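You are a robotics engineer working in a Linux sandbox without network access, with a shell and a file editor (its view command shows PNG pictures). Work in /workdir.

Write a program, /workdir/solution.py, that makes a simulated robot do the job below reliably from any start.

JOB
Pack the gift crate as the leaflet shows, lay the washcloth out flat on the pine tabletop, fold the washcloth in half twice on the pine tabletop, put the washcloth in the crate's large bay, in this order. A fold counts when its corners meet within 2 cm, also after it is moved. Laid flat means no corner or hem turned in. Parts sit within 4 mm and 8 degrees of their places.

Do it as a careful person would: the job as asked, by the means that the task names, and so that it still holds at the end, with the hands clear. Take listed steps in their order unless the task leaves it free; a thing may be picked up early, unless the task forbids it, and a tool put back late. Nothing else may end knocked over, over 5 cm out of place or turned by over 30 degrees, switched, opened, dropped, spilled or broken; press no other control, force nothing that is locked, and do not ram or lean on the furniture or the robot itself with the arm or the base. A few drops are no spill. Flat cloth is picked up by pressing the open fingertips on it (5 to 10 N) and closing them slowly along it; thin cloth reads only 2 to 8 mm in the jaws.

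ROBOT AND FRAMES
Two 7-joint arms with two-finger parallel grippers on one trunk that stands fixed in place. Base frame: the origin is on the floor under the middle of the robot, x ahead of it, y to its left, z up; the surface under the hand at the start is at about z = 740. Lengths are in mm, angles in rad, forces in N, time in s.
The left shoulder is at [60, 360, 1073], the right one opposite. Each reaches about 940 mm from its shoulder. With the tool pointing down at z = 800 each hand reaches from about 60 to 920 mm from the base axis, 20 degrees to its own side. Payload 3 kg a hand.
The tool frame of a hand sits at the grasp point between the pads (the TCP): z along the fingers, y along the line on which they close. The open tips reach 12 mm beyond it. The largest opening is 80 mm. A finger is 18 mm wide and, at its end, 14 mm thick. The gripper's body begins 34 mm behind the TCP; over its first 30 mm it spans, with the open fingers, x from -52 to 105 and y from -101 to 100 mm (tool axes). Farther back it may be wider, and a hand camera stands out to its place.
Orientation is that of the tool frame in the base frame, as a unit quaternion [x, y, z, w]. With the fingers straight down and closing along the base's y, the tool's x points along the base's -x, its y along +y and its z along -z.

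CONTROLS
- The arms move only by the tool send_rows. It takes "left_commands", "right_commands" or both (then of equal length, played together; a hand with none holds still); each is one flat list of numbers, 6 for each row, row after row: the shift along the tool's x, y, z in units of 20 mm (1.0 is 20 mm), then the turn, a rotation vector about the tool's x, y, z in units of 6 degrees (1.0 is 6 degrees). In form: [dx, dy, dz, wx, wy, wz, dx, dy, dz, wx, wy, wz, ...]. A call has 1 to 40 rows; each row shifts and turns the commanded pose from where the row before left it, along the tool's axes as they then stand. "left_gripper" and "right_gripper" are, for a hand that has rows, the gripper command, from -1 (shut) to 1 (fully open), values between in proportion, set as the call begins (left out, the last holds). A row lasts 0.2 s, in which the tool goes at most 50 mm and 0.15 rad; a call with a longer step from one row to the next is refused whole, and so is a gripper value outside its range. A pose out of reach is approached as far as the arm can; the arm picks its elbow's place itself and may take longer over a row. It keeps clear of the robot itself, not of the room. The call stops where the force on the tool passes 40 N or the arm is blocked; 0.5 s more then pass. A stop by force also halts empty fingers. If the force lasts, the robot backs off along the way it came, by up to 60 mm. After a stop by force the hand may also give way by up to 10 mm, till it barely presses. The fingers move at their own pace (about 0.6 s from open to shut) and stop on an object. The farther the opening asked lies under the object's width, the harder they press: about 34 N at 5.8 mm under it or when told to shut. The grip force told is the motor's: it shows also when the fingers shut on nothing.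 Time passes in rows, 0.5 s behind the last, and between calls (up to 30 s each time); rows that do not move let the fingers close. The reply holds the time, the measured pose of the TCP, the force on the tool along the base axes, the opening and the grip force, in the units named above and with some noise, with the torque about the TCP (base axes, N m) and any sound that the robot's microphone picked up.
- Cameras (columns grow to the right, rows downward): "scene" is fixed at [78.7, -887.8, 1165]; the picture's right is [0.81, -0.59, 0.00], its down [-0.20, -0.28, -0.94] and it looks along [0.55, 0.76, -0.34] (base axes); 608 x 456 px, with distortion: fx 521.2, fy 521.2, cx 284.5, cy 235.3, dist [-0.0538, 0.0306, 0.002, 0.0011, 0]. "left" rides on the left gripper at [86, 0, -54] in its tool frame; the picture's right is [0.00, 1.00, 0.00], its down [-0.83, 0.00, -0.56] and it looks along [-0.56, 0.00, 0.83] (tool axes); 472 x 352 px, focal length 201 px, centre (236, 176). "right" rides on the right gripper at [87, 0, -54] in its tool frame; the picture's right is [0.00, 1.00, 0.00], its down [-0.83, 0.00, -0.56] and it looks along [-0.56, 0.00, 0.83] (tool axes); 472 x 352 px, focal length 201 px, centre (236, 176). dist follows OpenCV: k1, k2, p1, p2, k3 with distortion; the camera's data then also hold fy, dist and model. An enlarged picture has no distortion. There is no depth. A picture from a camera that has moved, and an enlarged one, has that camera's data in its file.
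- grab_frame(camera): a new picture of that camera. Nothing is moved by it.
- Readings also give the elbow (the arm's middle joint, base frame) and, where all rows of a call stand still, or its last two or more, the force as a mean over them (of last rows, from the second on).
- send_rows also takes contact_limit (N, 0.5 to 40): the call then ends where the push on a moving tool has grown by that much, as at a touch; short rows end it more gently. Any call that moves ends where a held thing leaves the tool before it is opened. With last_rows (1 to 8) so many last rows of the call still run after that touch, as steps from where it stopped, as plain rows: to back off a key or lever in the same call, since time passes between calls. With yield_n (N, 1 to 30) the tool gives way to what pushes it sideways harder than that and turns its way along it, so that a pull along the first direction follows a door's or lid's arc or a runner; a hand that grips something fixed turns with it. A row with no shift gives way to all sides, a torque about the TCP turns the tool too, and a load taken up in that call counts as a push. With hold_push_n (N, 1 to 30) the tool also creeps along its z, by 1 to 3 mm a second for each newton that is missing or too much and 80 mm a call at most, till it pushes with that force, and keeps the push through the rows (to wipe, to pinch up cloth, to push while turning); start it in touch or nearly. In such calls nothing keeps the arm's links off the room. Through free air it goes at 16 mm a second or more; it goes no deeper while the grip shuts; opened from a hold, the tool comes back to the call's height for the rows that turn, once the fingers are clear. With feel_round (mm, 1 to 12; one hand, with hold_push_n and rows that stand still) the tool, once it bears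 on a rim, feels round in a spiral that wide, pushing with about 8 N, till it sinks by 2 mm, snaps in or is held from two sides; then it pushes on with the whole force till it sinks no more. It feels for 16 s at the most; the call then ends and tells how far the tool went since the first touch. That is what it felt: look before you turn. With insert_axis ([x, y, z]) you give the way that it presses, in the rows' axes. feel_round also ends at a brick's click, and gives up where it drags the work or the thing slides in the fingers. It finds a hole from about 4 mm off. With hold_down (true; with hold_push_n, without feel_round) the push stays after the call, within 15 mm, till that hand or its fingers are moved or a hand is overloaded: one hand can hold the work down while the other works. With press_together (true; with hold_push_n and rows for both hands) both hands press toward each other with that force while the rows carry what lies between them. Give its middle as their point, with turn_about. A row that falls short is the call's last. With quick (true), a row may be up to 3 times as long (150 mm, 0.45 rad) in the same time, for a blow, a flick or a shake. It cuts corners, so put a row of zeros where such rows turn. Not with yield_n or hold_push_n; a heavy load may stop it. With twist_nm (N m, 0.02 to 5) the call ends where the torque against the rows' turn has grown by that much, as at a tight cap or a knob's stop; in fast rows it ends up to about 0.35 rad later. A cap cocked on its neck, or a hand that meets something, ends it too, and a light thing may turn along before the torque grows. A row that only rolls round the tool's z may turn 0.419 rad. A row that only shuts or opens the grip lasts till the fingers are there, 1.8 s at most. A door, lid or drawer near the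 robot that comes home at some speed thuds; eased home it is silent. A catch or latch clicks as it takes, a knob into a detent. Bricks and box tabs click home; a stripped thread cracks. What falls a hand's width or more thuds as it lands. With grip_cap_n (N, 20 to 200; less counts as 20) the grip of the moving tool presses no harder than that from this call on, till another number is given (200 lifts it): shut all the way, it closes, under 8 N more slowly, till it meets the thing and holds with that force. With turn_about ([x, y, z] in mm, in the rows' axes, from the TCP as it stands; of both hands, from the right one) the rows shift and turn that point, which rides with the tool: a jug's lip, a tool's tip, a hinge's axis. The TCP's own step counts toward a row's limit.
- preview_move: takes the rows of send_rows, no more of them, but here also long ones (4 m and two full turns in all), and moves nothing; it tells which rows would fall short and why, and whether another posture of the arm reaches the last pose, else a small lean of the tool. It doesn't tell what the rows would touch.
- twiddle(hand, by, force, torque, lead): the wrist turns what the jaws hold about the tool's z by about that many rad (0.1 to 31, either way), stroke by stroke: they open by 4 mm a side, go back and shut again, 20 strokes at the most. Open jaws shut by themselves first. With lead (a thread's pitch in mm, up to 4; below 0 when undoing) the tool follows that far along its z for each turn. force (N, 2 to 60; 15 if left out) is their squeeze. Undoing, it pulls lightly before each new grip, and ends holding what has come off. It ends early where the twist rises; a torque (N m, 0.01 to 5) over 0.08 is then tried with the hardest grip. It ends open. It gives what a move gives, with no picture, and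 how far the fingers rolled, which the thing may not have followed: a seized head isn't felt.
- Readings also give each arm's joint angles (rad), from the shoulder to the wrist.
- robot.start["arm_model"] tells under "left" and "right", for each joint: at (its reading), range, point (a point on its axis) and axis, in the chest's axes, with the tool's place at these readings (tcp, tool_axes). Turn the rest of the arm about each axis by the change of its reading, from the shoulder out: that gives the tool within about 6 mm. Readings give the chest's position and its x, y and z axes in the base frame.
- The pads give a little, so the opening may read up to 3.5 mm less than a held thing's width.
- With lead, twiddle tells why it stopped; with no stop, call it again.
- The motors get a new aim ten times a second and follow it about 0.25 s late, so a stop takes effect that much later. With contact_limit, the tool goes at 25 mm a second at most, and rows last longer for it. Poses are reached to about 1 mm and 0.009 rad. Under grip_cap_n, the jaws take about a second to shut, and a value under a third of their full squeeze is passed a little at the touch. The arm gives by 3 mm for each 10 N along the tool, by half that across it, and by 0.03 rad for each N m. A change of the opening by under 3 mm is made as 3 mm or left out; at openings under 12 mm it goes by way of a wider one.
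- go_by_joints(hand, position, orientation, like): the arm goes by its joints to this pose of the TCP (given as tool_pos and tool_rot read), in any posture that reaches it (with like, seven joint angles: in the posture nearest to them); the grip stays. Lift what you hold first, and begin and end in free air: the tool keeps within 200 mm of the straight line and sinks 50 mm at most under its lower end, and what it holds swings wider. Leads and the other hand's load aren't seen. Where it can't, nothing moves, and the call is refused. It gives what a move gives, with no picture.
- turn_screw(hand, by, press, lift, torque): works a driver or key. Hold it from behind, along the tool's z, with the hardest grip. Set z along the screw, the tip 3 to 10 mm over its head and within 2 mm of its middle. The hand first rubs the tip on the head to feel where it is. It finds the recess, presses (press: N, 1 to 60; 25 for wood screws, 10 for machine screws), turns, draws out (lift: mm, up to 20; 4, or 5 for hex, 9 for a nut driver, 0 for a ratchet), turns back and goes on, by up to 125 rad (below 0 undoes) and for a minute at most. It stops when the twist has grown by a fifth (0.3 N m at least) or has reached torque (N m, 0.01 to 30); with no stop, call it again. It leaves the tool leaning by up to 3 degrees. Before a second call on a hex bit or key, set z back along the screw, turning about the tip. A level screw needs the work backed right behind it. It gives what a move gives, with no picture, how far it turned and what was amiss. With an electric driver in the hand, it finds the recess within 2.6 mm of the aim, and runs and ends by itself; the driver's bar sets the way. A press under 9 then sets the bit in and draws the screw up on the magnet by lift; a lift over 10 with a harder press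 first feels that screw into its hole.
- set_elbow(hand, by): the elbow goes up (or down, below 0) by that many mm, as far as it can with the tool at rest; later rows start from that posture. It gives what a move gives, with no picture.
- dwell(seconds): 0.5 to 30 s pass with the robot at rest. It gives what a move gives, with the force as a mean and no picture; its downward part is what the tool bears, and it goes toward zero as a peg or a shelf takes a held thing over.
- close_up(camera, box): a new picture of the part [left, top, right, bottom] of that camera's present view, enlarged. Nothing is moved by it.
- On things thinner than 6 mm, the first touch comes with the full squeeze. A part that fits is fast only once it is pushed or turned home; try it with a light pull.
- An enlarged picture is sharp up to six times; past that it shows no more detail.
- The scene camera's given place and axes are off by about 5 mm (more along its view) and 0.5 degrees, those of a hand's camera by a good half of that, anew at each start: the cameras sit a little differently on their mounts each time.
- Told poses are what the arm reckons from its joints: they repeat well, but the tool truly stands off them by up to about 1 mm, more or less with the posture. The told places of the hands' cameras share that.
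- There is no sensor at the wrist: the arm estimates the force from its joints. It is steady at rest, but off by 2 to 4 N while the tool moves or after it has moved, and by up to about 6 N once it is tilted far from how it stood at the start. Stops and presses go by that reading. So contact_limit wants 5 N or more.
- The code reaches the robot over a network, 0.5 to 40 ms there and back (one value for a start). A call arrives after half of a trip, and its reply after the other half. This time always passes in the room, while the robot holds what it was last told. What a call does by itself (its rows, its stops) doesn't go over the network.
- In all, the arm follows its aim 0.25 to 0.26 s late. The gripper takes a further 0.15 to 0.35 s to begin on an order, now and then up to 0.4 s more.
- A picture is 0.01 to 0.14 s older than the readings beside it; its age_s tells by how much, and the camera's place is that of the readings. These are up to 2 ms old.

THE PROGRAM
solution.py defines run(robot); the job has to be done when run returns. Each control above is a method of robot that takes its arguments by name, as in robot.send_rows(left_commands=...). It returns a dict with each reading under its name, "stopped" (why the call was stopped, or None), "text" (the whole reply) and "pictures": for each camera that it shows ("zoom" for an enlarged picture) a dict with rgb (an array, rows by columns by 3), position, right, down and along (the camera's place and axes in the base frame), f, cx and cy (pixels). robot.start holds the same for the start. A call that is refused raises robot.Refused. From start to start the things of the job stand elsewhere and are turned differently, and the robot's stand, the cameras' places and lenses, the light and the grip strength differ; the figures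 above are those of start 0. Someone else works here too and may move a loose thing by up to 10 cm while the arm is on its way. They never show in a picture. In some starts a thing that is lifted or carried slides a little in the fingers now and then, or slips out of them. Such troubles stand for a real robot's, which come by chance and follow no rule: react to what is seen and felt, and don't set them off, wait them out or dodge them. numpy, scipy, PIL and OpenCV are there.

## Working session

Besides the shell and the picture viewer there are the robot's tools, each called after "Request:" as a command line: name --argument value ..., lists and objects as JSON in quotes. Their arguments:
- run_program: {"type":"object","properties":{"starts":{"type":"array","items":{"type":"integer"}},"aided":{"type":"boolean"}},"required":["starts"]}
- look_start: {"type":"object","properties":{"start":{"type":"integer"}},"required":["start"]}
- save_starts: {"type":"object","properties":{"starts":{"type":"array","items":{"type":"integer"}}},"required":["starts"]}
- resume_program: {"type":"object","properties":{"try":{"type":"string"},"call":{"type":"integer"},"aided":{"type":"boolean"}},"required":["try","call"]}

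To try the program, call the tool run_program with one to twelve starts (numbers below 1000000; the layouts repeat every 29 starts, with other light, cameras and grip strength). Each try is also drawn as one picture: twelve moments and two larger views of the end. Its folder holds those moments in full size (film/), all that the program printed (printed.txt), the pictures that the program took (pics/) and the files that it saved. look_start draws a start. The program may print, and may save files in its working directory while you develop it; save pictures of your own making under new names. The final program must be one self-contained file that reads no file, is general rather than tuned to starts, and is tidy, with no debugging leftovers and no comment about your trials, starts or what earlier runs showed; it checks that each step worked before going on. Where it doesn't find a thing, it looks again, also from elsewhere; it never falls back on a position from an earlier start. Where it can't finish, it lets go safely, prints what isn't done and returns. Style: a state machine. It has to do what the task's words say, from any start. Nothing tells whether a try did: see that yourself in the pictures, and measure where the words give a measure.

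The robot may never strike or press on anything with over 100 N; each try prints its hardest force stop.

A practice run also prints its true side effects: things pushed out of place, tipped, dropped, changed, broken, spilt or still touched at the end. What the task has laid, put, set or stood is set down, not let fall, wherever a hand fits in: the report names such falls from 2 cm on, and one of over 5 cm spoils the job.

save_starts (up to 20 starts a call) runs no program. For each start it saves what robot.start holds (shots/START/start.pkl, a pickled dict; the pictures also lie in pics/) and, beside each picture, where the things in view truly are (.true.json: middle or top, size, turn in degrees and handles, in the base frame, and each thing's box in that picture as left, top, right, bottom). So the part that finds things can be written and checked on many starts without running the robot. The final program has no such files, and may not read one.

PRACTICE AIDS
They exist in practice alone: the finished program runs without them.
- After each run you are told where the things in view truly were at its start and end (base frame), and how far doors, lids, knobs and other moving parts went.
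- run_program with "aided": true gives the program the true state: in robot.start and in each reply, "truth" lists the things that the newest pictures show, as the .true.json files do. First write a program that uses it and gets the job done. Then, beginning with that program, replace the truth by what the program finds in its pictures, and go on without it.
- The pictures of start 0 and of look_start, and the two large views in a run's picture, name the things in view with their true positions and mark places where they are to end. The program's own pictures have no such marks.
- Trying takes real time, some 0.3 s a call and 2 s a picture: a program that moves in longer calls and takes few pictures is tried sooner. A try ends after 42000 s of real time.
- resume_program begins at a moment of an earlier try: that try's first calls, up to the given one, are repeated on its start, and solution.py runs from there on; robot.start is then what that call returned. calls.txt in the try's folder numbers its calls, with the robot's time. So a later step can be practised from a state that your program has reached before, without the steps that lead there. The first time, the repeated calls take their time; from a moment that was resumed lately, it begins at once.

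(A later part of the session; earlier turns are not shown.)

```bash
cd /workdir && cat src/a_base.py src/b_see.py
```

```text
import itertools

import cv2
import numpy as np
from scipy import ndimage
from scipy.optimize import least_squares
from scipy.spatial.transform import Rotation

HANDS = ("left", "right")
SHOULDER = {"left": np.array([60.0, 360.0, 1073.0]), "right": np.array([60.0, -360.0, 1073.0])}
TABLE_Z = 740.0
TIP = 12.0                      # fingertips beyond the TCP
CAMERA = np.array([86.0, 0.0, -54.0])   # in the tool frame
WRIST_REACH = 706.0             # shoulder to wrist, a little short of the straight arm
WRIST_ROOM = 280.0              # the least that the wrist stays ahead of the shoulder
WRIST_ROLL = (-3.648, 2.077)    # range of the last joint
DOWN = np.diag([-1.0, 1.0, -1.0])
UP = np.array([0.0, 0.0, 1.0])


class Trouble(Exception):
    """A step did not work; the state machine decides whether to try it again."""


# ---------------------------------------------------------------- geometry

def other(hand):
    return HANDS[hand == "left"]


def unit(v):
    return np.asarray(v, float) / max(np.linalg.norm(v), 1e-9)


def wrap(angle, period=360.0):
    return (angle + period / 2) % period - period / 2


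def bearing(v):
    return float(np.degrees(np.arctan2(v[1], v[0])))


def heading(angle):
    return np.array([np.cos(np.radians(angle)), np.sin(np.radians(angle))])


def about_z(angle):
    return Rotation.from_euler("z", angle, degrees=True).as_matrix()


def at(xy, height):
    """The point that lies so high above the tabletop."""
    return np.array([xy[0], xy[1], TABLE_Z + height])


class Pose:
    """A tool pose: position, yaw from the straight-down stance, and the way the fingers lean (degrees)."""

    def __init__(self, pos, yaw=0.0, lean=(0.0, 0.0)):
        self.pos, self.yaw, self.lean = np.array(pos, float), float(yaw), np.array(lean, float)

    @classmethod
    def from_matrix(cls, pos, rot, yaw_near):
        lean = unit(rot[:2, 2]) * np.degrees(np.arccos(np.clip(-rot[2, 2], -1, 1)))
        turn = cls(pos, 0, lean).tilt.T @ rot @ DOWN
        return cls(pos, yaw_near + wrap(bearing(turn[:, 0]) - yaw_near), lean)

    @property
    def tilt(self):
        return Rotation.from_rotvec(np.radians([self.lean[1], -self.lean[0], 0])).as_matrix()

    @property
    def rot(self):
        return self.tilt @ about_z(self.yaw) @ DOWN

    def shifted(self, by):
        return Pose(self.pos + np.pad(np.asarray(by, float), (0, 3 - len(by))), self.yaw, self.lean)

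    def raised_to(self, height):
        return Pose(at(self.pos, height), self.yaw, self.lean)

    def toward(self, other, share):
        return Pose(self.pos + (other.pos - self.pos) * share, self.yaw + (other.yaw - self.yaw) * share,
                    self.lean + (other.lean - self.lean) * share)

    def place(self, points):
        """Points of the tool frame in the base frame."""
        return np.asarray(points, float) @ self.rot.T + self.pos


def yaw_range(hand, pos, margin=14.0):
    """The yaws that the wrist allows at a place."""
    out = bearing(np.asarray(pos)[:2] - SHOULDER[hand][:2])
    low, high = np.degrees(WRIST_ROLL) if hand == "left" else -np.degrees(WRIST_ROLL[::-1])
    return out + low + margin, out + high - margin


def allowed_yaws(hand, pos, yaw, period=360.0):
    low, high = yaw_range(hand, pos)
    return list(np.arange(low + (yaw - low) % period, high, period))


def reach_left(hand, pose):
    """How much farther the arm could stretch or draw in at this pose; below zero it is out of reach."""
    along = pose.rot[:, 2]
    flange = pose.pos - 207.0 * along - SHOULDER[hand]
    wrist = flange - 88.0 * unit(flange - along * (flange @ along))
    return min(WRIST_REACH - np.linalg.norm(wrist), flange[0] - WRIST_ROOM)


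def leaned_to_reach(hand, pose, most=50.0):
    """The pose with the fingers leaned away from the shoulder just as far as the reach needs."""
    out = unit((pose.pos - SHOULDER[hand])[:2])
    leaned = (Pose(pose.pos, pose.yaw, pose.lean + out * angle) for angle in np.arange(0.0, most + 1, 2.0))
    return max(leaned, key=lambda p: min(reach_left(hand, p), 0.0))


def viewing_pose(hand, target, yaw, distance, pitch=0.0):
    """A pose in reach from which the hand's camera has the target in the clear part of its picture."""
    out = unit((target - SHOULDER[hand])[:2])
    sight = CAMERA + distance * unit([-0.33, 0.0, 0.95])
    poses = (Pose(target, yaw, heading(yaw) * pitch + out * angle) for angle in sorted(range(-30, 50, 2), key=abs))
    return max((pose.shifted(-pose.rot @ sight) for pose in poses), key=lambda pose: min(reach_left(hand, pose), 15.0))


class View:
    """A picture with its camera."""

    def __init__(self, picture, mount=None):
        self.rgb = picture["rgb"]
        self.f, self.centre = picture["f"], np.array([picture["cx"], picture["cy"]]) - 0.5
        self.told_pos = np.array(picture["position"], float)
        axes = np.column_stack([picture[k] for k in ("right", "down", "along")])
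        self.told_axes = Rotation.from_matrix(axes).as_matrix()
        self.correct(np.zeros(6) if mount is None else mount)

    def correct(self, mount):
        """Apply the camera's error on its mount: a shift and a turn in its own axes."""
        self.pos = self.told_pos + self.told_axes @ mount[:3]
        self.axes = self.told_axes @ Rotation.from_rotvec(mount[3:]).as_matrix()

    def pixels(self, points):
        seen = (np.asarray(points, float) - self.pos) @ self.axes
        return seen[..., :2] / np.maximum(seen[..., 2:], 1e-3) * self.f + self.centre

    def rays(self, pixels):
        flat = (np.asarray(pixels, float) - self.centre) / self.f
        rays = np.concatenate([flat, np.ones_like(flat[..., :1])], -1) @ self.axes.T
        return rays / np.linalg.norm(rays, axis=-1, keepdims=True)

    def on_level(self, pixels, height):
        rays = self.rays(pixels)
        return self.pos + rays * (TABLE_Z + height - self.pos[2]) / np.minimum(rays[..., 2:], -1e-3)

    def shows(self, points, margin=0.0):
        px = self.pixels(points)
        return np.all((px >= margin) & (px <= np.array(self.rgb.shape[1::-1]) - 1 - margin), -1)

    def behind_fingers(self, points):
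        """Whether the points lie in the part of the picture that the hand itself takes up."""
        seen = (np.asarray(points, float) - self.pos) @ self.axes
        return seen[..., 1] > 0.2 * seen[..., 2]

    @staticmethod
    def read(image, pixels):
        px = np.clip(pixels, -1e4, 1e4).astype(np.float32)
        return cv2.remap(image, px[..., 0], px[..., 1], cv2.INTER_LINEAR, borderMode=cv2.BORDER_REPLICATE)

    def sample(self, points, image=None):
        return self.read(self.rgb if image is None else image, self.pixels(points))


class Grid:
    """A raster over the table: rows run along x, columns along y."""

    def __init__(self, low, high, step=1.0):
        self.low, self.step = np.array(low, float), step
        self.xy = np.stack(np.meshgrid(*(np.arange(a, b, step) for a, b in zip(low, high)), indexing="ij"), -1)

    def level(self, height):
        return np.concatenate([self.xy, np.full_like(self.xy[..., :1], TABLE_Z + height)], -1)

    def to_table(self, cells):
        """OpenCV's (column, row) as (x, y)."""
        return np.asarray(cells, float)[..., ::-1] * self.step + self.low

    def read(self, image, xy):
        cells = np.moveaxis((np.asarray(xy, float) - self.low) / self.step, -1, 0)
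        return ndimage.map_coordinates(image.astype(np.float32), cells.reshape(2, -1), order=1).reshape(cells.shape[1:])


# ---------------------------------------------------------------- the robot

class Arms:
    """The robot's controls in terms of poses in the base frame."""

    def __init__(self, robot):
        self.robot, self.now = robot, robot.start
        self.mount = {hand: np.zeros(6) for hand in HANDS}
        self.aim = {hand: self.pose(hand) for hand in HANDS}    # where the next rows begin
        self.readings = dict.fromkeys(HANDS, 1)                 # how many readings that rests on

    def pose(self, hand):
        pos = np.array(self.now[hand + "_tool_pos"])
        roll = np.degrees(self.now[hand + "_joint angles"][6])
        near = bearing(pos - SHOULDER[hand]) + (roll if hand == "left" else -roll)
        return Pose.from_matrix(pos, Rotation.from_quat(self.now[hand + "_tool_rot"]).as_matrix(), near)

    def gap(self, hand):
        return self.now[hand + "_finger_gap"]

    def force(self, hand):
        return np.array(self.now.get(hand + "_mean force", self.now[hand + "_wrist_force"]))

    def send(self, poses, gap=None, **options):
        """Play one row for each pose, with one hand or both; returns why the call was stopped, if it was."""
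        for hand, own in poses.items():
            options[hand + "_commands"] = self.rows([self.aim[hand]] + own)
            opening = gap.get(hand) if isinstance(gap, dict) else gap
            if opening is not None:
                options[hand + "_gripper"] = float(np.clip(opening / 40.0 - 1, -1, 1))
        self.now = self.robot.send_rows(**options)
        stopped = self.now["stopped"] or ("out of reach" if "out of reach" in self.now["text"] else None)
        for hand, own in poses.items():
            self.track(hand, None if stopped or "hold_push_n" in options else own[-1])
        return stopped

    def track(self, hand, goal):
        """Each move ends a little off its aim, so the aim is averaged over the readings since the last stop."""
        read = self.pose(hand)
        if goal is None or np.linalg.norm(goal.pos - read.pos) + abs(goal.yaw - read.yaw) > 2.5:
            self.aim[hand], self.readings[hand] = read, 0
        elif goal is not self.aim[hand]:
            self.readings[hand] = min(self.readings[hand] + 1, 5)
            self.aim[hand] = goal.toward(read, 1 / self.readings[hand])

    def wait(self, hands, rows=1, **options):
        return self.send({hand: [self.aim[hand]] * rows for hand in ([hands] if hands in HANDS else hands)}, **options)

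    def move(self, paths, step=46.0, rest=0, **options):
        """Lead the hands in step through their waypoints; `step` is mm a row, for all legs or for each."""
        paths = {hand: [path] if isinstance(path, Pose) else list(path) for hand, path in paths.items()}
        legs = max(map(len, paths.values()))
        paths = {hand: [self.aim[hand]] + path + path[-1:] * (legs - len(path)) for hand, path in paths.items()}
        poses = {hand: [] for hand in paths}
        for leg, length in enumerate(np.broadcast_to(step, legs)):
            ends = [path[leg:leg + 2] for path in paths.values()]
            count = int(np.ceil(max(max(np.linalg.norm(b.pos - a.pos) / length, 0.1,
                                        (abs(b.yaw - a.yaw) + np.linalg.norm(b.lean - a.lean)) / 8.4)
                                    for a, b in ends)))
            for hand, (a, b) in zip(paths, ends):
                poses[hand] += [a.toward(b, (k + 1) / count) for k in range(count)]
        poses = {hand: own + own[-1:] * rest for hand, own in poses.items()}
        for first in range(0, max(map(len, poses.values())), 40):
            stopped = self.send({hand: own[first:first + 40] for hand, own in poses.items()}, **options)
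            if stopped:
                return stopped
        return None

    @staticmethod
    def rows(poses):
        rows = []
        for a, b in itertools.pairwise(poses):
            shift = a.rot.T @ (b.pos - a.pos)
            turn = Rotation.from_matrix(a.rot.T @ b.rot).as_rotvec()
            shift *= min(1.0, 49.5 / max(np.linalg.norm(shift), 1e-9))
            turn *= min(1.0, 0.149 / max(np.linalg.norm(turn), 1e-9))
            rows += np.round(np.r_[shift / 20.0, np.degrees(turn) / 6.0], 6).tolist()
        return rows

    def look(self, hand, points=None, margin=6.0):
        """A picture from a hand's camera, enlarged to the given points if there are any."""
        if points is None:
            return View(self.robot.grab_frame(camera=hand)["pictures"][hand], self.mount[hand])
        whole = self.camera_at(hand, self.pose(hand))
        size = np.array(whole.rgb.shape[1::-1])
        px = whole.pixels(points)
        low = np.clip(px.min(0) - margin, 0, size - 24)
        high = np.clip(px.max(0) + margin, low + 24, size)
        reply = self.robot.close_up(camera=hand, box=[int(v) for v in np.r_[low, high]])
        return View(reply["pictures"]["zoom"], self.mount[hand])

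    def camera_at(self, hand, pose):
        """Where a hand's camera would be, with the tool at this pose."""
        start = self.robot.start
        view = View(start["pictures"][hand])
        turn = pose.rot @ Rotation.from_quat(start[hand + "_tool_rot"]).as_matrix().T
        view.told_pos = pose.pos + turn @ (view.told_pos - start[hand + "_tool_pos"])
        view.told_axes = turn @ view.told_axes
        view.correct(self.mount[hand])
        return view


# ---------------------------------------------------------------- seeing edges

def strokes(corners, length=4.0, closed=False, trim=0.0):
    """A line through the corners, cut into short strokes (n x 2 x 3); `trim` is left out at each corner."""
    corners = np.asarray(corners, float)
    cut = []
    for a, b in itertools.pairwise(np.vstack([corners, corners[:1]]) if closed else corners):
        a, b = a + unit(b - a) * trim, b - unit(b - a) * trim
        cut += itertools.pairwise(np.linspace(a, b, int(np.linalg.norm(b - a) / length + 1.99)))
    return np.array(cut)


def ring(xy, radius, height, count=28, start=0.0, sweep=360.0):
    """Strokes along a level circle, counter-clockwise."""
    radius /= np.cos(np.radians(sweep / count / 2))
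    points = np.r_[xy, height] + radius * np.pad(heading(start + np.linspace(0, sweep, count + 1)).T, ((0, 0), (0, 1)))
    return np.stack([points[:-1], points[1:]], 1)


def rectangle(xy, half, height):
    """The corners of a level rectangle, counter-clockwise."""
    return np.c_[np.add(xy, np.multiply(half, [(1, 1), (-1, 1), (-1, -1), (1, -1)])), [height] * 4]


def placed(points, spot):
    """Points of a thing's own frame, with the thing at the spot (x, y, yaw, height of its foot)."""
    return np.asarray(points, float) @ about_z(spot[2]).T + at(spot, spot[3])


def own_frame(points, spot):
    return (np.asarray(points, float) - at(spot, spot[3])) @ about_z(spot[2])


class Edges:
    """Where a picture shows an edge near each stroke of an outline.

    In an image of one channel the edge has to rise to the stroke's right; in one of several any change counts.
    """

    def __init__(self, view, image, outline, reach):
        self.view = view
        ends = view.pixels(outline)
        along = ends[:, 1] - ends[:, 0]
        self.normal = along[:, ::-1] * [-1, 1] / np.maximum(np.linalg.norm(along, axis=1, keepdims=True), 1e-6)
        self.scale = (outline.mean(1) - view.pos) @ view.axes[:, 2] / view.f
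        blur = max(0.3, 0.7 * np.median(self.scale))
        step = blur / 2
        offsets = np.arange(-np.ceil(reach / step) - 5, np.ceil(reach / step) + 6) * step
        across = self.normal[:, None] * (offsets / self.scale[:, None])[..., None]
        profile = np.mean([view.read(image, (ends[:, 0] + along * share)[:, None] + across)
                           for share in (0.1, 0.3, 0.5, 0.7, 0.9)], 0)
        slope = ndimage.gaussian_filter1d(profile, 2.0, axis=1, order=1) / step
        slope = np.linalg.norm(slope, axis=2) if slope.ndim == 3 else slope
        peaks = (slope[:, 5:-5] >= slope[:, 4:-6]) & (slope[:, 5:-5] > slope[:, 6:-4]) & (slope[:, 5:-5] > 0)
        best = 5 + np.argmax(slope[:, 5:-5] * peaks * (1 - 0.4 * (offsets[5:-5] / reach) ** 2), 1)
        before, peak, after = (slope[np.arange(len(best)), best + k] for k in (-1, 0, 1))
        shift = offsets[best] + step * np.clip((after - before) / (2 * np.maximum(2 * peak - before - after, 1e-9)), -1, 1)
        self.pixels = ends.mean(1) + self.normal * (shift / self.scale)[:, None]
        self.open = view.shows(outline.mean(1), 3.0)
        self.strength = np.where(peaks.any(1) & self.open, peak, 0.0)
        self.weight = np.minimum(1.0, self.strength / (np.percentile(self.strength[self.open], 70) + 1e-9)
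                                 ) if self.open.any() else self.strength

    def misses(self, outline):
        """How far (mm) each stroke lies from its edge."""
        return np.sum((self.view.pixels(outline.mean(1)) - self.pixels) * self.normal, 1) * self.scale

    def hits(self, outline, within):
        return (np.abs(self.misses(outline)) < within) & (self.weight > 0.2)


def fit_outline(sights, place, guess, reaches, leeway):
    """Lay outlines on the edges in pictures.

    Each sight is (view, image, outline); place(parameters, view, outline) puts the outline in the base frame, and
    `leeway` is how far each parameter may stray. Returns them and the share of strokes that found their edge.
    """
    found = guess = np.array(guess, float)
    sights = [sight for sight in sights if len(sight[2]) >= 8]
    if not sights:
        return found, 0.0
    for reach in reaches:
        edges = [(Edges(view, image, place(found, view, own), reach), own) for view, image, own in sights]

        def misfit(trial):
            misses = np.concatenate([e.misses(place(trial, e.view, own)) for e, own in edges]) / (reach / 4)
            damped = np.sign(misses) * np.sqrt(np.log1p(misses ** 2)) * np.concatenate([e.weight for e, _ in edges])
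            return np.r_[damped, (trial - guess) / leeway]

        found = least_squares(misfit, found, x_scale=leeway, max_nfev=15).x
    hits = sum(e.hits(place(found, e.view, own), reaches[-1] / 2).sum() for e, own in edges)
    return found, hits / max(sum(e.open.sum() for e, _ in edges), 12)


def fit_spot(sights, spot, reaches, leeway):
    """Like fit_outline, for a thing that stands level."""
    found, share = fit_outline(sights, lambda trial, view, own: placed(own, np.r_[trial, spot[3]]),
                               spot[:3], reaches, leeway)
    return np.r_[found, spot[3]], share


# ---------------------------------------------------------------- seeing colours and shapes

def brightness(view):
    return view.rgb.astype(np.float32).mean(2)


def tones(view, blur=0.5):
    """Per pixel: lightness, redness and blueness as logarithms; the last two hardly change in shadow."""
    red, green, blue = np.moveaxis(np.log(cv2.GaussianBlur(view.rgb.astype(np.float32), (0, 0), blur) + 6), -1, 0)
    return np.dstack([0.6 * green, 2 * (red - green), blue - green])


def ramp(values, low, high):
    return np.clip((values - low) / (high - low), 0, 1).astype(np.float32)


def colours(view, white):
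    """How well each pixel matches each colour of the job, from 0 to 1; `white` is the camera's tone for white."""
    _, redness, blueness = np.moveaxis(tones(view, 1.0) - white, -1, 0)
    rosy = redness / 2 + 0.55 * blueness        # zero for white and for pine of any shade
    lit = ramp(brightness(view), 10, 22)
    unclipped = ramp(view.rgb.max(2).astype(float), 252, 244)
    return {
        "green": ramp(rosy, -0.2, -0.35) * ramp(blueness, 0.05, -0.05) * lit,
        "blue": ramp(blueness, 0.08, 0.18) * ramp(redness, -0.2, -0.4) * lit,
        "pink": ramp(rosy, 0.2, 0.35) * ramp(blueness, 0.0, 0.08) * ramp(redness / 2 - blueness, -0.02, 0.06) * lit,
        "red": ramp(rosy, 0.25, 0.45) * ramp(blueness, 0.0, -0.08) * lit,
        "orange": ramp(blueness, -0.5, -0.65) * ramp(rosy, 0.1, 0.04) * lit,
        "white": ramp(np.hypot(redness / 2, blueness), 0.16, 0.07) * lit,
        "pale": ramp(rosy, -0.01, -0.08) * ramp(rosy, -0.35, -0.22) * ramp(blueness, 0.0, -0.1) * lit
                * ramp(redness, 0.5, 0.35) * (0.6 + 0.4 * unclipped),
        "brown": ramp(rosy, 0.04, 0.1) * ramp(blueness, -0.25, -0.42) * lit,
        "pine": ramp(np.abs(rosy), 0.15, 0.09) * ramp(blueness, -0.14, -0.22) * unclipped + (1 - unclipped) * 0.8,
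    }


def edge_directions(image, softness):
    """The gradient of a raster along x and y, with all but the faintest edges brought to the same strength."""
    slopes = np.stack([ndimage.gaussian_filter(image, 0.9, order=order) for order in ((1, 0), (0, 1))], -1)
    return slopes / (np.linalg.norm(slopes, axis=-1, keepdims=True) + softness)


def mosaic(views, images, points):
    """The mean of what the views show at the points."""
    shown = [view.shows(points) & ~view.behind_fingers(points) for view in views]
    total = sum(view.sample(points, image) * own for view, image, own in zip(views, images, shown))
    return (total / np.maximum(sum(shown), 1)).astype(np.float32)


def match(grid, layers, radius, yaws, allowed=True):
    """The x, y and yaw at which a pattern fits best, and its score.

    Each layer is a raster and a function that gives its weights at points of the pattern's own frame.
    """
    cells = np.ceil(radius / grid.step)
    own = Grid([-cells * grid.step] * 2, [(cells + 0.5) * grid.step] * 2, grid.step)
    scores = np.array([sum(cv2.filter2D(raster, -1, weights(own.xy @ about_z(yaw)[:2, :2]).astype(np.float32),
                                        borderType=cv2.BORDER_CONSTANT) for raster, weights in layers)
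                       for yaw in yaws]) * allowed
    turn, *cell = np.unravel_index(np.argmax(scores), scores.shape)
    return np.r_[grid.xy[tuple(cell)], yaws[turn]], float(scores.max())


def box_distance(points, half, rounding=0.0):
    over = np.abs(points) - np.asarray(half) + rounding
    return np.linalg.norm(np.maximum(over, 0), axis=-1) + np.minimum(over.max(-1), 0) - rounding


def patch(half, rounding, between, weight):
    """Weights that average over the band lying `between` two distances from a rounded rectangle."""
    def weights(xy):
        distance = box_distance(xy, half, rounding)
        inside = (distance >= between[0]) & (distance <= between[1])
        return weight * inside / inside.sum()
    return weights


def disc(inner, outer, weight):
    return patch((0, 0), 0, (inner, outer), weight)


def border(places, values):
    """The place at which the values rise most sharply, and by how much."""
    rise = ndimage.gaussian_filter1d(values, 1.5, order=1) * 1.5 * np.sqrt(2 * np.pi)
    return float(places[np.argmax(rise)]), float(rise.max())
```

```bash
cd /workdir && cat src/c_things.py src/d_plan.py
```

```text
# ---------------------------------------------------------------- bodies that may be in the way

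class Solid:
    """An upright box on the table, with its corners rounded and its top domed as far as told."""

    def __init__(self, spot, middle, half, top, rounding=0.0, dome=0.0):
        self.spot, self.middle, self.half, self.top, self.rounding, self.dome = spot, middle, half, top, rounding, dome

    def distance(self, points):
        own = own_frame(points, self.spot)
        aside = box_distance(own[..., :2] - self.middle, self.half, self.rounding) + self.dome
        above = own[..., 2] - self.top + self.dome
        return np.hypot(np.maximum(aside, 0), np.maximum(above, 0)) + np.minimum(np.maximum(aside, above), 0) - self.dome


class Table:
    """The tabletop, by its near, right and left edges."""

    def __init__(self, near, right, left):
        self.near, self.right, self.left = near, right, left

    def distance(self, points):
        return points[..., 2] - TABLE_Z

    def holds(self, xy):
        return (xy[..., 0] > self.near) & (xy[..., 1] > self.right) & (xy[..., 1] < self.left)


class Leaflet:
    """The sheet that leans back behind the crate."""
    SLANT, HEIGHT = 0.506, 265.0

    def __init__(self, foot, left_end):
        self.foot, self.left_end = foot, left_end

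    def distance(self, points):
        height = points[..., 2] - TABLE_Z
        before = (self.foot + self.SLANT * height - points[..., 0]) / np.hypot(1, self.SLANT)
        return np.maximum.reduce([before, points[..., 1] - self.left_end, height - self.HEIGHT])


class Gripper:
    """A hand as boxes in its tool frame: three for each finger, then body, camera, camera arm and wrist."""

    def __init__(self, pose, gap):
        finger = np.array([[(-9, 0, -7), (9, 14.5, TIP)], [(-10, 4, -20), (10, 21, -7)], [(-11, 4, -34), (11, 27, -20)]])
        finger += [0, gap / 2, 0]
        rest = [[(-45, -102, -126), (36, 102, -34)], [(67, -17, -73), (105, 17, -35)],
                [(30, -8, -100), (70, 8, -55)], [(-60, -60, -260), (60, 60, -126)]]
        self.pose, self.boxes = pose, np.sort(np.vstack([finger, finger * [1, -1, 1], rest]), 1)

    def distance(self, points):
        own = (points - self.pose.pos) @ self.pose.rot
        return np.min([box_distance(own - box.mean(0), (box[1] - box[0]) / 2) for box in self.boxes], 0)

    def skin(self):
        """Points all over the hand, in the tool frame."""
        points = []
        for low, high in self.boxes:
            spacing = min(high - low) / 3.5
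            inside = np.array(list(itertools.product(*(np.linspace(a, b, int((b - a) / spacing) + 2)
                                                       for a, b in zip(low, high)))))
            points.append(inside[np.any((inside == low)[:, :2], 1) | np.any(inside == high, 1)])
        return np.vstack(points)


def clearance(points, bodies):
    return np.min([body.distance(points) for body in bodies], 0)


def in_sight(view, outline, spot, bodies):
    """The strokes of an outline that none of the bodies hides."""
    if not bodies:
        return outline
    points = placed(outline.mean(1), spot)
    back = view.pos - points
    far = np.linalg.norm(back, axis=1, keepdims=True)
    shares = (4.0 + np.linspace(0, 1, 40) * np.minimum(far - 44.0, 160.0)) / far
    return outline[clearance(points[:, None] + back[:, None] * shares[..., None], bodies).min(1) > 1.0]


# ---------------------------------------------------------------- the parts

class Part:
    """A thing to be packed. Its own frame stands in the middle of its foot."""
    grips = ()          # (yaw of the hand from the part's, width in the jaws, cost)
    yaws = (0.0,)       # the turns to try when looking for it
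    mouth = 35.0        # height at which its place in the crate begins
    least_score = 0.4

    def __init__(self, name, seat):
        self.name, self.seat = name, np.array(seat, float)
        self.spot, self.packed = None, False

    def find(self, views, palettes, grid, floor=0.0, allowed=True):
        """Where the part's colours show best on the grid, or None."""
        layers = [(mosaic(views, [palette[colour] for palette in palettes], grid.level(floor + height)), weights)
                  for height, colour, weights in self.pattern()]
        found, score = match(grid, layers, self.radius + 14, self.yaws, allowed)
        return np.r_[found, floor] if score > self.least_score else None

    def sight(self, view, spot, bodies=()):
        return view, tones(view), in_sight(view, self.outline(own_frame(view.pos, spot)), spot, bodies)

    def measure(self, views, spot, bodies=(), reaches=(5.0, 2.5, 1.2)):
        leeway = (8.0, 8.0, 10.0 if len(self.yaws) > 1 else 1e-3)
        return fit_spot([self.sight(view, spot, bodies) for view in views], spot, reaches, leeway)

    def hull(self, margin=0.0):
        """Points round its foot and its top."""
        return np.vstack([strokes(rectangle((0, 0), np.add(self.half, margin), height), 8.0, closed=True)[:, 0]
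                          for height in (0, self.height)])


class RoundPart(Part):
    barrels = ()        # (radius, from, to) of its upright walls
    marks = ()          # (radius, height) of the lines that run round it

    @property
    def half(self):
        return self.radius, self.radius

    @property
    def grips(self):
        return [(yaw, 2 * self.radius, 0.0) for yaw in range(0, 360, 15)]

    def solids(self, spot):
        return [Solid(spot, (0, 0), (radius, radius), top, radius) for radius, _, top in self.barrels]

    def outline(self, eye):
        toward, far = bearing(eye), np.linalg.norm(eye[:2])
        lines = [ring((0, 0), self.barrels[-1][0] - 0.3, self.height, 20)]
        if far > 2 * self.radius:
            lines += [ring((0, 0), radius, height, 10, toward - 65, 130) for radius, height in self.marks]
            for (radius, low, high), side in itertools.product(self.barrels, (-1, 1)):
                flank = radius * heading(toward + side * np.degrees(np.arccos(radius / far)))
                lines.append(strokes([np.r_[flank, low], np.r_[flank, high]], 5.0, trim=2.0))
        return np.vstack(lines)


class Bottle(RoundPart):
    radius, height, grip_height = 17.0, 84.0, 54.0
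    barrels = (17.0, 0.0, 60.0), (11.2, 70.0, 84.0)
    marks = (17.0, 0.5), (17.0, 14.0), (17.0, 48.0)

    def pattern(self):
        return (84, "white", disc(0, 9, 0.6)), (84, "white", disc(15, 20, -0.4)), (62, "orange", disc(11, 16, 0.6))


class Balm(RoundPart):
    radius, height, grip_height = 9.7, 58.0, 46.0
    barrels = (9.5, 0.0, 32.0), (9.7, 32.0, 58.0)
    marks = (9.5, 0.3), (9.7, 32.0)

    def pattern(self):
        return ((58, "white", disc(0, 8, 0.8)), (58, "white", disc(13, 19, -0.8)), (8, "red", disc(0, 9, 0.6)),
                (50, "orange", disc(11, 18, -0.6)))


class Ball(RoundPart):
    radius, height, grip_height = 24.0, 51.0, 31.5

    def __init__(self, colour, seat):
        super().__init__(colour + " ball", seat)
        self.colour = colour

    def pattern(self):
        return (25.5, self.colour, disc(0, 21, 1.0)), (25.5, self.colour, disc(28, 36, -0.8))

    def solids(self, spot):
        return [Solid(spot, (0, 0), self.half, self.height, self.radius, 23.0)]

    def outline(self, eye):
        middle = UP * self.height / 2
        back, far = unit(eye - middle), np.linalg.norm(eye - middle)
        aside = unit(np.cross(UP + [1e-3, 0, 0], back))
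        circle = ring((0, 0), self.radius * np.sqrt(1 - (self.radius / far) ** 2), self.radius ** 2 / far, 36)
        return middle + circle @ np.array([aside, np.cross(back, aside), back])


class Soap(Part):
    half, radius, height, grip_height = (28.0, 12.0), 30.0, 40.0, 34.0
    grips = (0, 24.0, 0.0), (180, 24.0, 0.0), (90, 56.0, 4.0), (270, 56.0, 4.0)
    yaws = tuple(range(0, 180, 10))
    least_score = 0.25
    BAND, EDGE = 12.0, 3.0

    def pattern(self):
        return ((40, "pale", patch((26, 10), 0, (-99, 0), 1.85)), (40, "pale", patch((10, 10), 0, (-99, 0), -1.3)),
                (40, "pale", patch(self.half, 0, (2, 8), -0.7)))

    def solids(self, spot):
        return [Solid(spot, (0, 0), self.half, self.height, self.EDGE)]

    def outline(self, eye):
        core = np.vstack([rectangle((0, 0), np.subtract(self.half, self.EDGE), height)
                          for height in (self.EDGE, self.height - self.EDGE)])
        lines = [silhouette(core, eye, self.EDGE)]
        face = np.sign(eye[1]) * self.half[1]
        for x in (-self.BAND, self.BAND):
            lines.append(strokes([(x, -10, self.height), (x, 10, self.height)], 2.5))
            if abs(eye[1]) > 0.3 * eye[2]:
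                lines.append(strokes([(x, face, 3), (x, face, self.height - 3)]))
        return np.vstack(lines)


class Divider(Part):
    half, radius, height, grip_height = (97.0, 2.5), 97.0, 52.0, 46.0
    grips = (0, 5.0, 0.0), (180, 5.0, 0.0)
    yaws = tuple(range(-90, 90, 3))
    mouth = 40.0
    least_score = 0.25
    REST = 5.0          # how high its rest holds it
    PROFILE = (97, 0), (97, 32), (40, 32), (28, 52), (-28, 52), (-40, 32), (-97, 32), (-97, 0)

    def pattern(self):
        return ((12, "brown", patch((96, 2), 0, (-99, 0), 0.3)), (27, "brown", patch((96, 2), 0, (-99, 0), 0.5)),
                (47, "brown", patch((30, 2), 0, (-99, 0), 0.2)), (16, "brown", patch((85, 12), 0, (15, 23), -0.7)))

    def solids(self, spot):
        return [Solid(spot, (0, 0), (half, 2.5), top) for half, top in ((97, 32), (38, 42), (32, 52))]

    def outline(self, eye):
        """From the side its near face shows; from above, its top with the bends of the tab."""
        def face(y, profile):
            return strokes([(x, y, z) for x, z in profile], trim=1.5)

        if abs(eye[1]) > 0.1 * eye[2]:
            return face(2.5 * np.sign(eye[1]), self.PROFILE)
        top = (np.array(self.PROFILE) * [np.sign(eye[0]), 1])[1:7]
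        bends = [strokes([(x, -1.8, z), (x, 1.8, z)], 0.6) for x, z in top[[0, 1, 2, 3, 5]]]
        return np.vstack([face(-2.5, top[:4]), face(2.5, top[:4])] + bends)


def silhouette(corners, eye, rounding):
    """The outline of a convex body with rounded edges, from the corners of its core."""
    flat = (corners[:, :2] - eye[:2]) / (eye[2] - corners[:, 2:])
    line = strokes(corners[cv2.convexHull(flat.astype(np.float32), returnPoints=False)[:, 0]], closed=True)
    outward = np.cross(line[:, 1] - line[:, 0], eye - line[:, 0])
    return line + rounding * (outward / np.linalg.norm(outward, axis=1, keepdims=True))[:, None]


def leaflet_parts():
    """The parts in the leaflet's order, each with its seat in the crate's frame (x, y, yaw, height of its foot)."""
    return [Divider("divider", (32, 0, 90, 5.5)),
            Soap("soap", (128, -52, 90, 24)), Balm("lip balm", (128, 16, 0, 24)), Bottle("bottle", (128, 66, 0, 24)),
            Ball("blue", (68, 0, 0, 24)), Ball("green", (68, -63, 0, 24)), Ball("pink", (68, 63, 0, 24))]


# ---------------------------------------------------------------- the crate

class Crate:
    """The crate with its white insert; x runs from the large bay to the insert."""
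    HALF, INNER, RIM, FLOOR, INSERT = (164.0, 104.0), (158.0, 98.0), 40.0, 5.0, 35.0
    BAY, BAY_HALF = (-64.5, 0.0), (92.5, 97.0)
    POCKETS = {Soap: ((13.0, 29.0), 0.0), Balm: ((10.5, 10.5), 10.5), Bottle: ((18.0, 18.0), 18.0),
               Ball: ((21.25, 21.25), 21.25)}

    def __init__(self, parts):
        self.parts, self.spot = parts, None

    def pockets(self):
        """Middle, half size and rounding of the pockets that are still empty."""
        return [(part.seat[:2], *self.POCKETS[type(part)]) for part in self.parts
                if type(part) in self.POCKETS and not part.packed]

    def spot_of(self, seat):
        return np.r_[placed(np.r_[seat[:2], 0.0], self.spot)[:2], self.spot[2] + seat[2], seat[3]]

    def insert_hull(self):
        return placed(rectangle((92, 0), (76, 108), self.RIM), self.spot)

    def solids(self):
        walls = [((x, 0), (3, 104)) for x in (-161, 161)] + [((0, y), (164, 3)) for y in (-101, 101)]
        return ([Solid(self.spot, middle, half, self.RIM) for middle, half in walls]
                + [Solid(self.spot, (99, 0), (60, 98), self.INSERT)]
                + [Solid(self.spot, (32, y), (7.5, 3.5), 38.0) for y in (-94.5, 94.5)])

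    def contents(self):
        return [solid for part in self.parts if part.packed for solid in part.solids(self.spot_of(part.seat))]

    def find(self, view, grid):
        """Where the insert shows best on the grid, or None."""
        points = grid.level(self.INSERT)
        shown = (view.shows(points, 2.0) & ~view.behind_fingers(points))[..., None]
        tone = view.sample(points, tones(view))
        rims, rand = edge_directions(tone[..., 0], 0.01) * shown, edge_directions(-tone[..., 2], 0.02) * shown

        def across(shapes, axis):
            def weights(xy):
                distance = np.min([box_distance(xy - middle, half, rounding) for middle, half, rounding in shapes], 0)
                near = np.exp(-0.5 * (distance / grid.step) ** 2)
                return near * np.gradient(distance, grid.step, axis=axis) / near.sum()
            return weights

        pairs = [(rand, [((98, 0), (58, 96), 0.0)])] + ([(rims, self.pockets())] if self.pockets() else [])
        layers = [(np.float32(edges[..., axis]), across(shapes, axis)) for edges, shapes in pairs for axis in (0, 1)]
        found, score = match(grid, layers, 190.0, np.arange(-30.0, 31.0, 2.0))
        return np.r_[found, 0.0] if score > 0.2 * len(pairs) else None

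    def sight(self, view, spot, bodies=()):
        """The edges at which a bright top meets a darker wall or pocket."""
        lines = [ring(middle, rounding, self.INSERT, int(1.4 * rounding)) if rounding
                 else strokes(rectangle(middle, half, self.INSERT), closed=True, trim=2.0)
                 for middle, half, rounding in self.pockets()]
        walls = np.vstack([strokes(rectangle((0, 0), self.INNER, self.RIM - 0.3), 10.0, closed=True, trim=4.0),
                           strokes(rectangle((0, 0), self.HALF, self.RIM - 0.3)[::-1], 10.0, closed=True, trim=4.0)])
        back = own_frame(view.pos, spot) - walls[:, 0]
        along = (walls[:, 1] - walls[:, 0]) / np.linalg.norm(walls[:, 1] - walls[:, 0], axis=1, keepdims=True)
        lines.append(walls[np.cross(along, back)[:, 2] > 0.25 * back[:, 2]])
        return view, brightness(view), in_sight(view, np.vstack(lines), spot, bodies)

    def measure(self, view, spot, bodies=(), reaches=(5.0, 2.5, 1.2)):
        return fit_spot([self.sight(view, spot, bodies)], spot, reaches, (8.0, 8.0, 4.0))

    def calibrate(self, views, bodies):
        """From views all round the insert: the crate's spot, the camera's error on its mount, and the fit's share."""
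        def place(trial, view, own):
            view.correct(trial[3:])
            return placed(own, np.r_[trial[:3], 0.0])

        sights = [self.sight(view, self.spot, own) for view, own in zip(views, bodies)]
        found, share = fit_outline(sights, place, np.r_[self.spot[:3], np.zeros(6)], (10, 10, 6, 4, 2, 1.2, 1.2),
                                   np.r_[30.0, 30.0, 10.0, [5.0] * 3, [0.01] * 3])
        return np.r_[found[:3], 0.0], found[3:], share


# ---------------------------------------------------------------- planning grips and ways

PITCHES = (0.0, -10.0, 10.0, -20.0, 20.0, -30.0, -40.0)


def grip_pose(part, spot, yaw, pitch):
    return Pose(at(spot, spot[3] + part.grip_height), yaw, heading(yaw) * pitch)


def grips_at(hand, part, spot, bodies, play):
    """The grips that fit at a spot with the jaws `play` wider than the part: (pitch, width) -> [(cost, pose)]."""
    bodies = [body for body in bodies if body.distance(at(spot, 30.0)) < 200.0]
    skins = {width: Gripper(None, width + play).skin() for _, width, _ in part.grips}
    grips = {}
    for pitch, (turn, width, cost) in itertools.product(PITCHES, part.grips):
        for yaw in allowed_yaws(hand, spot, spot[2] + turn):
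            pose, skin = grip_pose(part, spot, yaw, pitch), skins[width]
            spare = min(reach_left(hand, pose), reach_left(hand, pose.shifted(UP * 90)))
            if spare < 0:
                continue
            room = np.min(clearance(pose.place(skin), bodies) / np.where(skin[:, 2] > -34, 1.0, 2.5))
            if room > 0.5:
                total = cost + 30 * np.exp(-room / 2.5) + 6 * np.exp(-spare / 8) + abs(pitch) / 10
                grips.setdefault((pitch, width), []).append((total, pose))
    return grips


class Transfer:
    """How one hand takes a part and where it leaves it; `seat` is in the crate's frame."""
    TAKE_PLAY, LEAVE_PLAY = 16.0, 5.0

    def __init__(self, hand, part, seat, pitch, width, take, leave):
        self.hand, self.part, self.seat, self.pitch, self.width = hand, part, seat, pitch, width
        self.take, self.leave = take, leave

    @classmethod
    def best(cls, part, crate, seat, bodies, hand_costs):
        options = []
        for hand, extra in hand_costs.items():
            takes = grips_at(hand, part, part.spot, bodies, cls.TAKE_PLAY)
            leaves = grips_at(hand, part, crate.spot_of(seat), bodies, cls.LEAVE_PLAY) if takes else {}
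            options += [(extra + a + b + abs(take.yaw - leave.yaw) / 90, (hand, part, seat, *grip, take, leave))
                        for grip in takes for a, take in takes[grip] for b, leave in leaves.get(grip, ())]
        return cls(*min(options, key=lambda option: option[0])[1]) if options else None


class Hold:
    """How a part sits in a hand: its own frame in the tool's."""

    def __init__(self, rot, pos):
        self.rot, self.pos = rot, pos

    @classmethod
    def of(cls, spot, pose):
        return cls(pose.rot.T @ about_z(spot[2]), pose.rot.T @ (at(spot, spot[3]) - pose.pos))

    def slid(self, by):
        """After a shift and a turn (degrees) about the TCP."""
        turn = Rotation.from_rotvec(np.radians(by[3:])).as_matrix()
        return Hold(turn @ self.rot, turn @ self.pos + by[:3])

    def in_tool(self, points):
        return np.asarray(points, float) @ self.rot.T + self.pos

    def pose_for(self, spot, yaw_near):
        """The tool pose that stands the part upright at the spot."""
        rot = about_z(spot[2]) @ self.rot.T
        return Pose.from_matrix(at(spot, spot[3]) - rot @ self.pos, rot, yaw_near)


def route(start, goal, skin, bodies, room=14.0):
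    """Waypoints that go up, across at the lowest height that leaves room, and down."""
    ends = [start.pos[2] - TABLE_Z, goal.pos[2] - TABLE_Z]
    count = int(np.linalg.norm(goal.pos - start.pos) / 12 + abs(goal.yaw - start.yaw) / 7) + 2
    for height in np.arange(min(ends), max(max(ends), 300.0) + 20.0, 20.0):
        a, b = start.raised_to(max(height, ends[0])), goal.raised_to(max(height, ends[1]))
        if all(clearance(a.toward(b, share).place(skin), bodies).min() > room for share in np.linspace(0, 1, count)):
            break
    return [a] * bool(height > ends[0]) + [b] * bool(height > ends[1]) + [goal]
```

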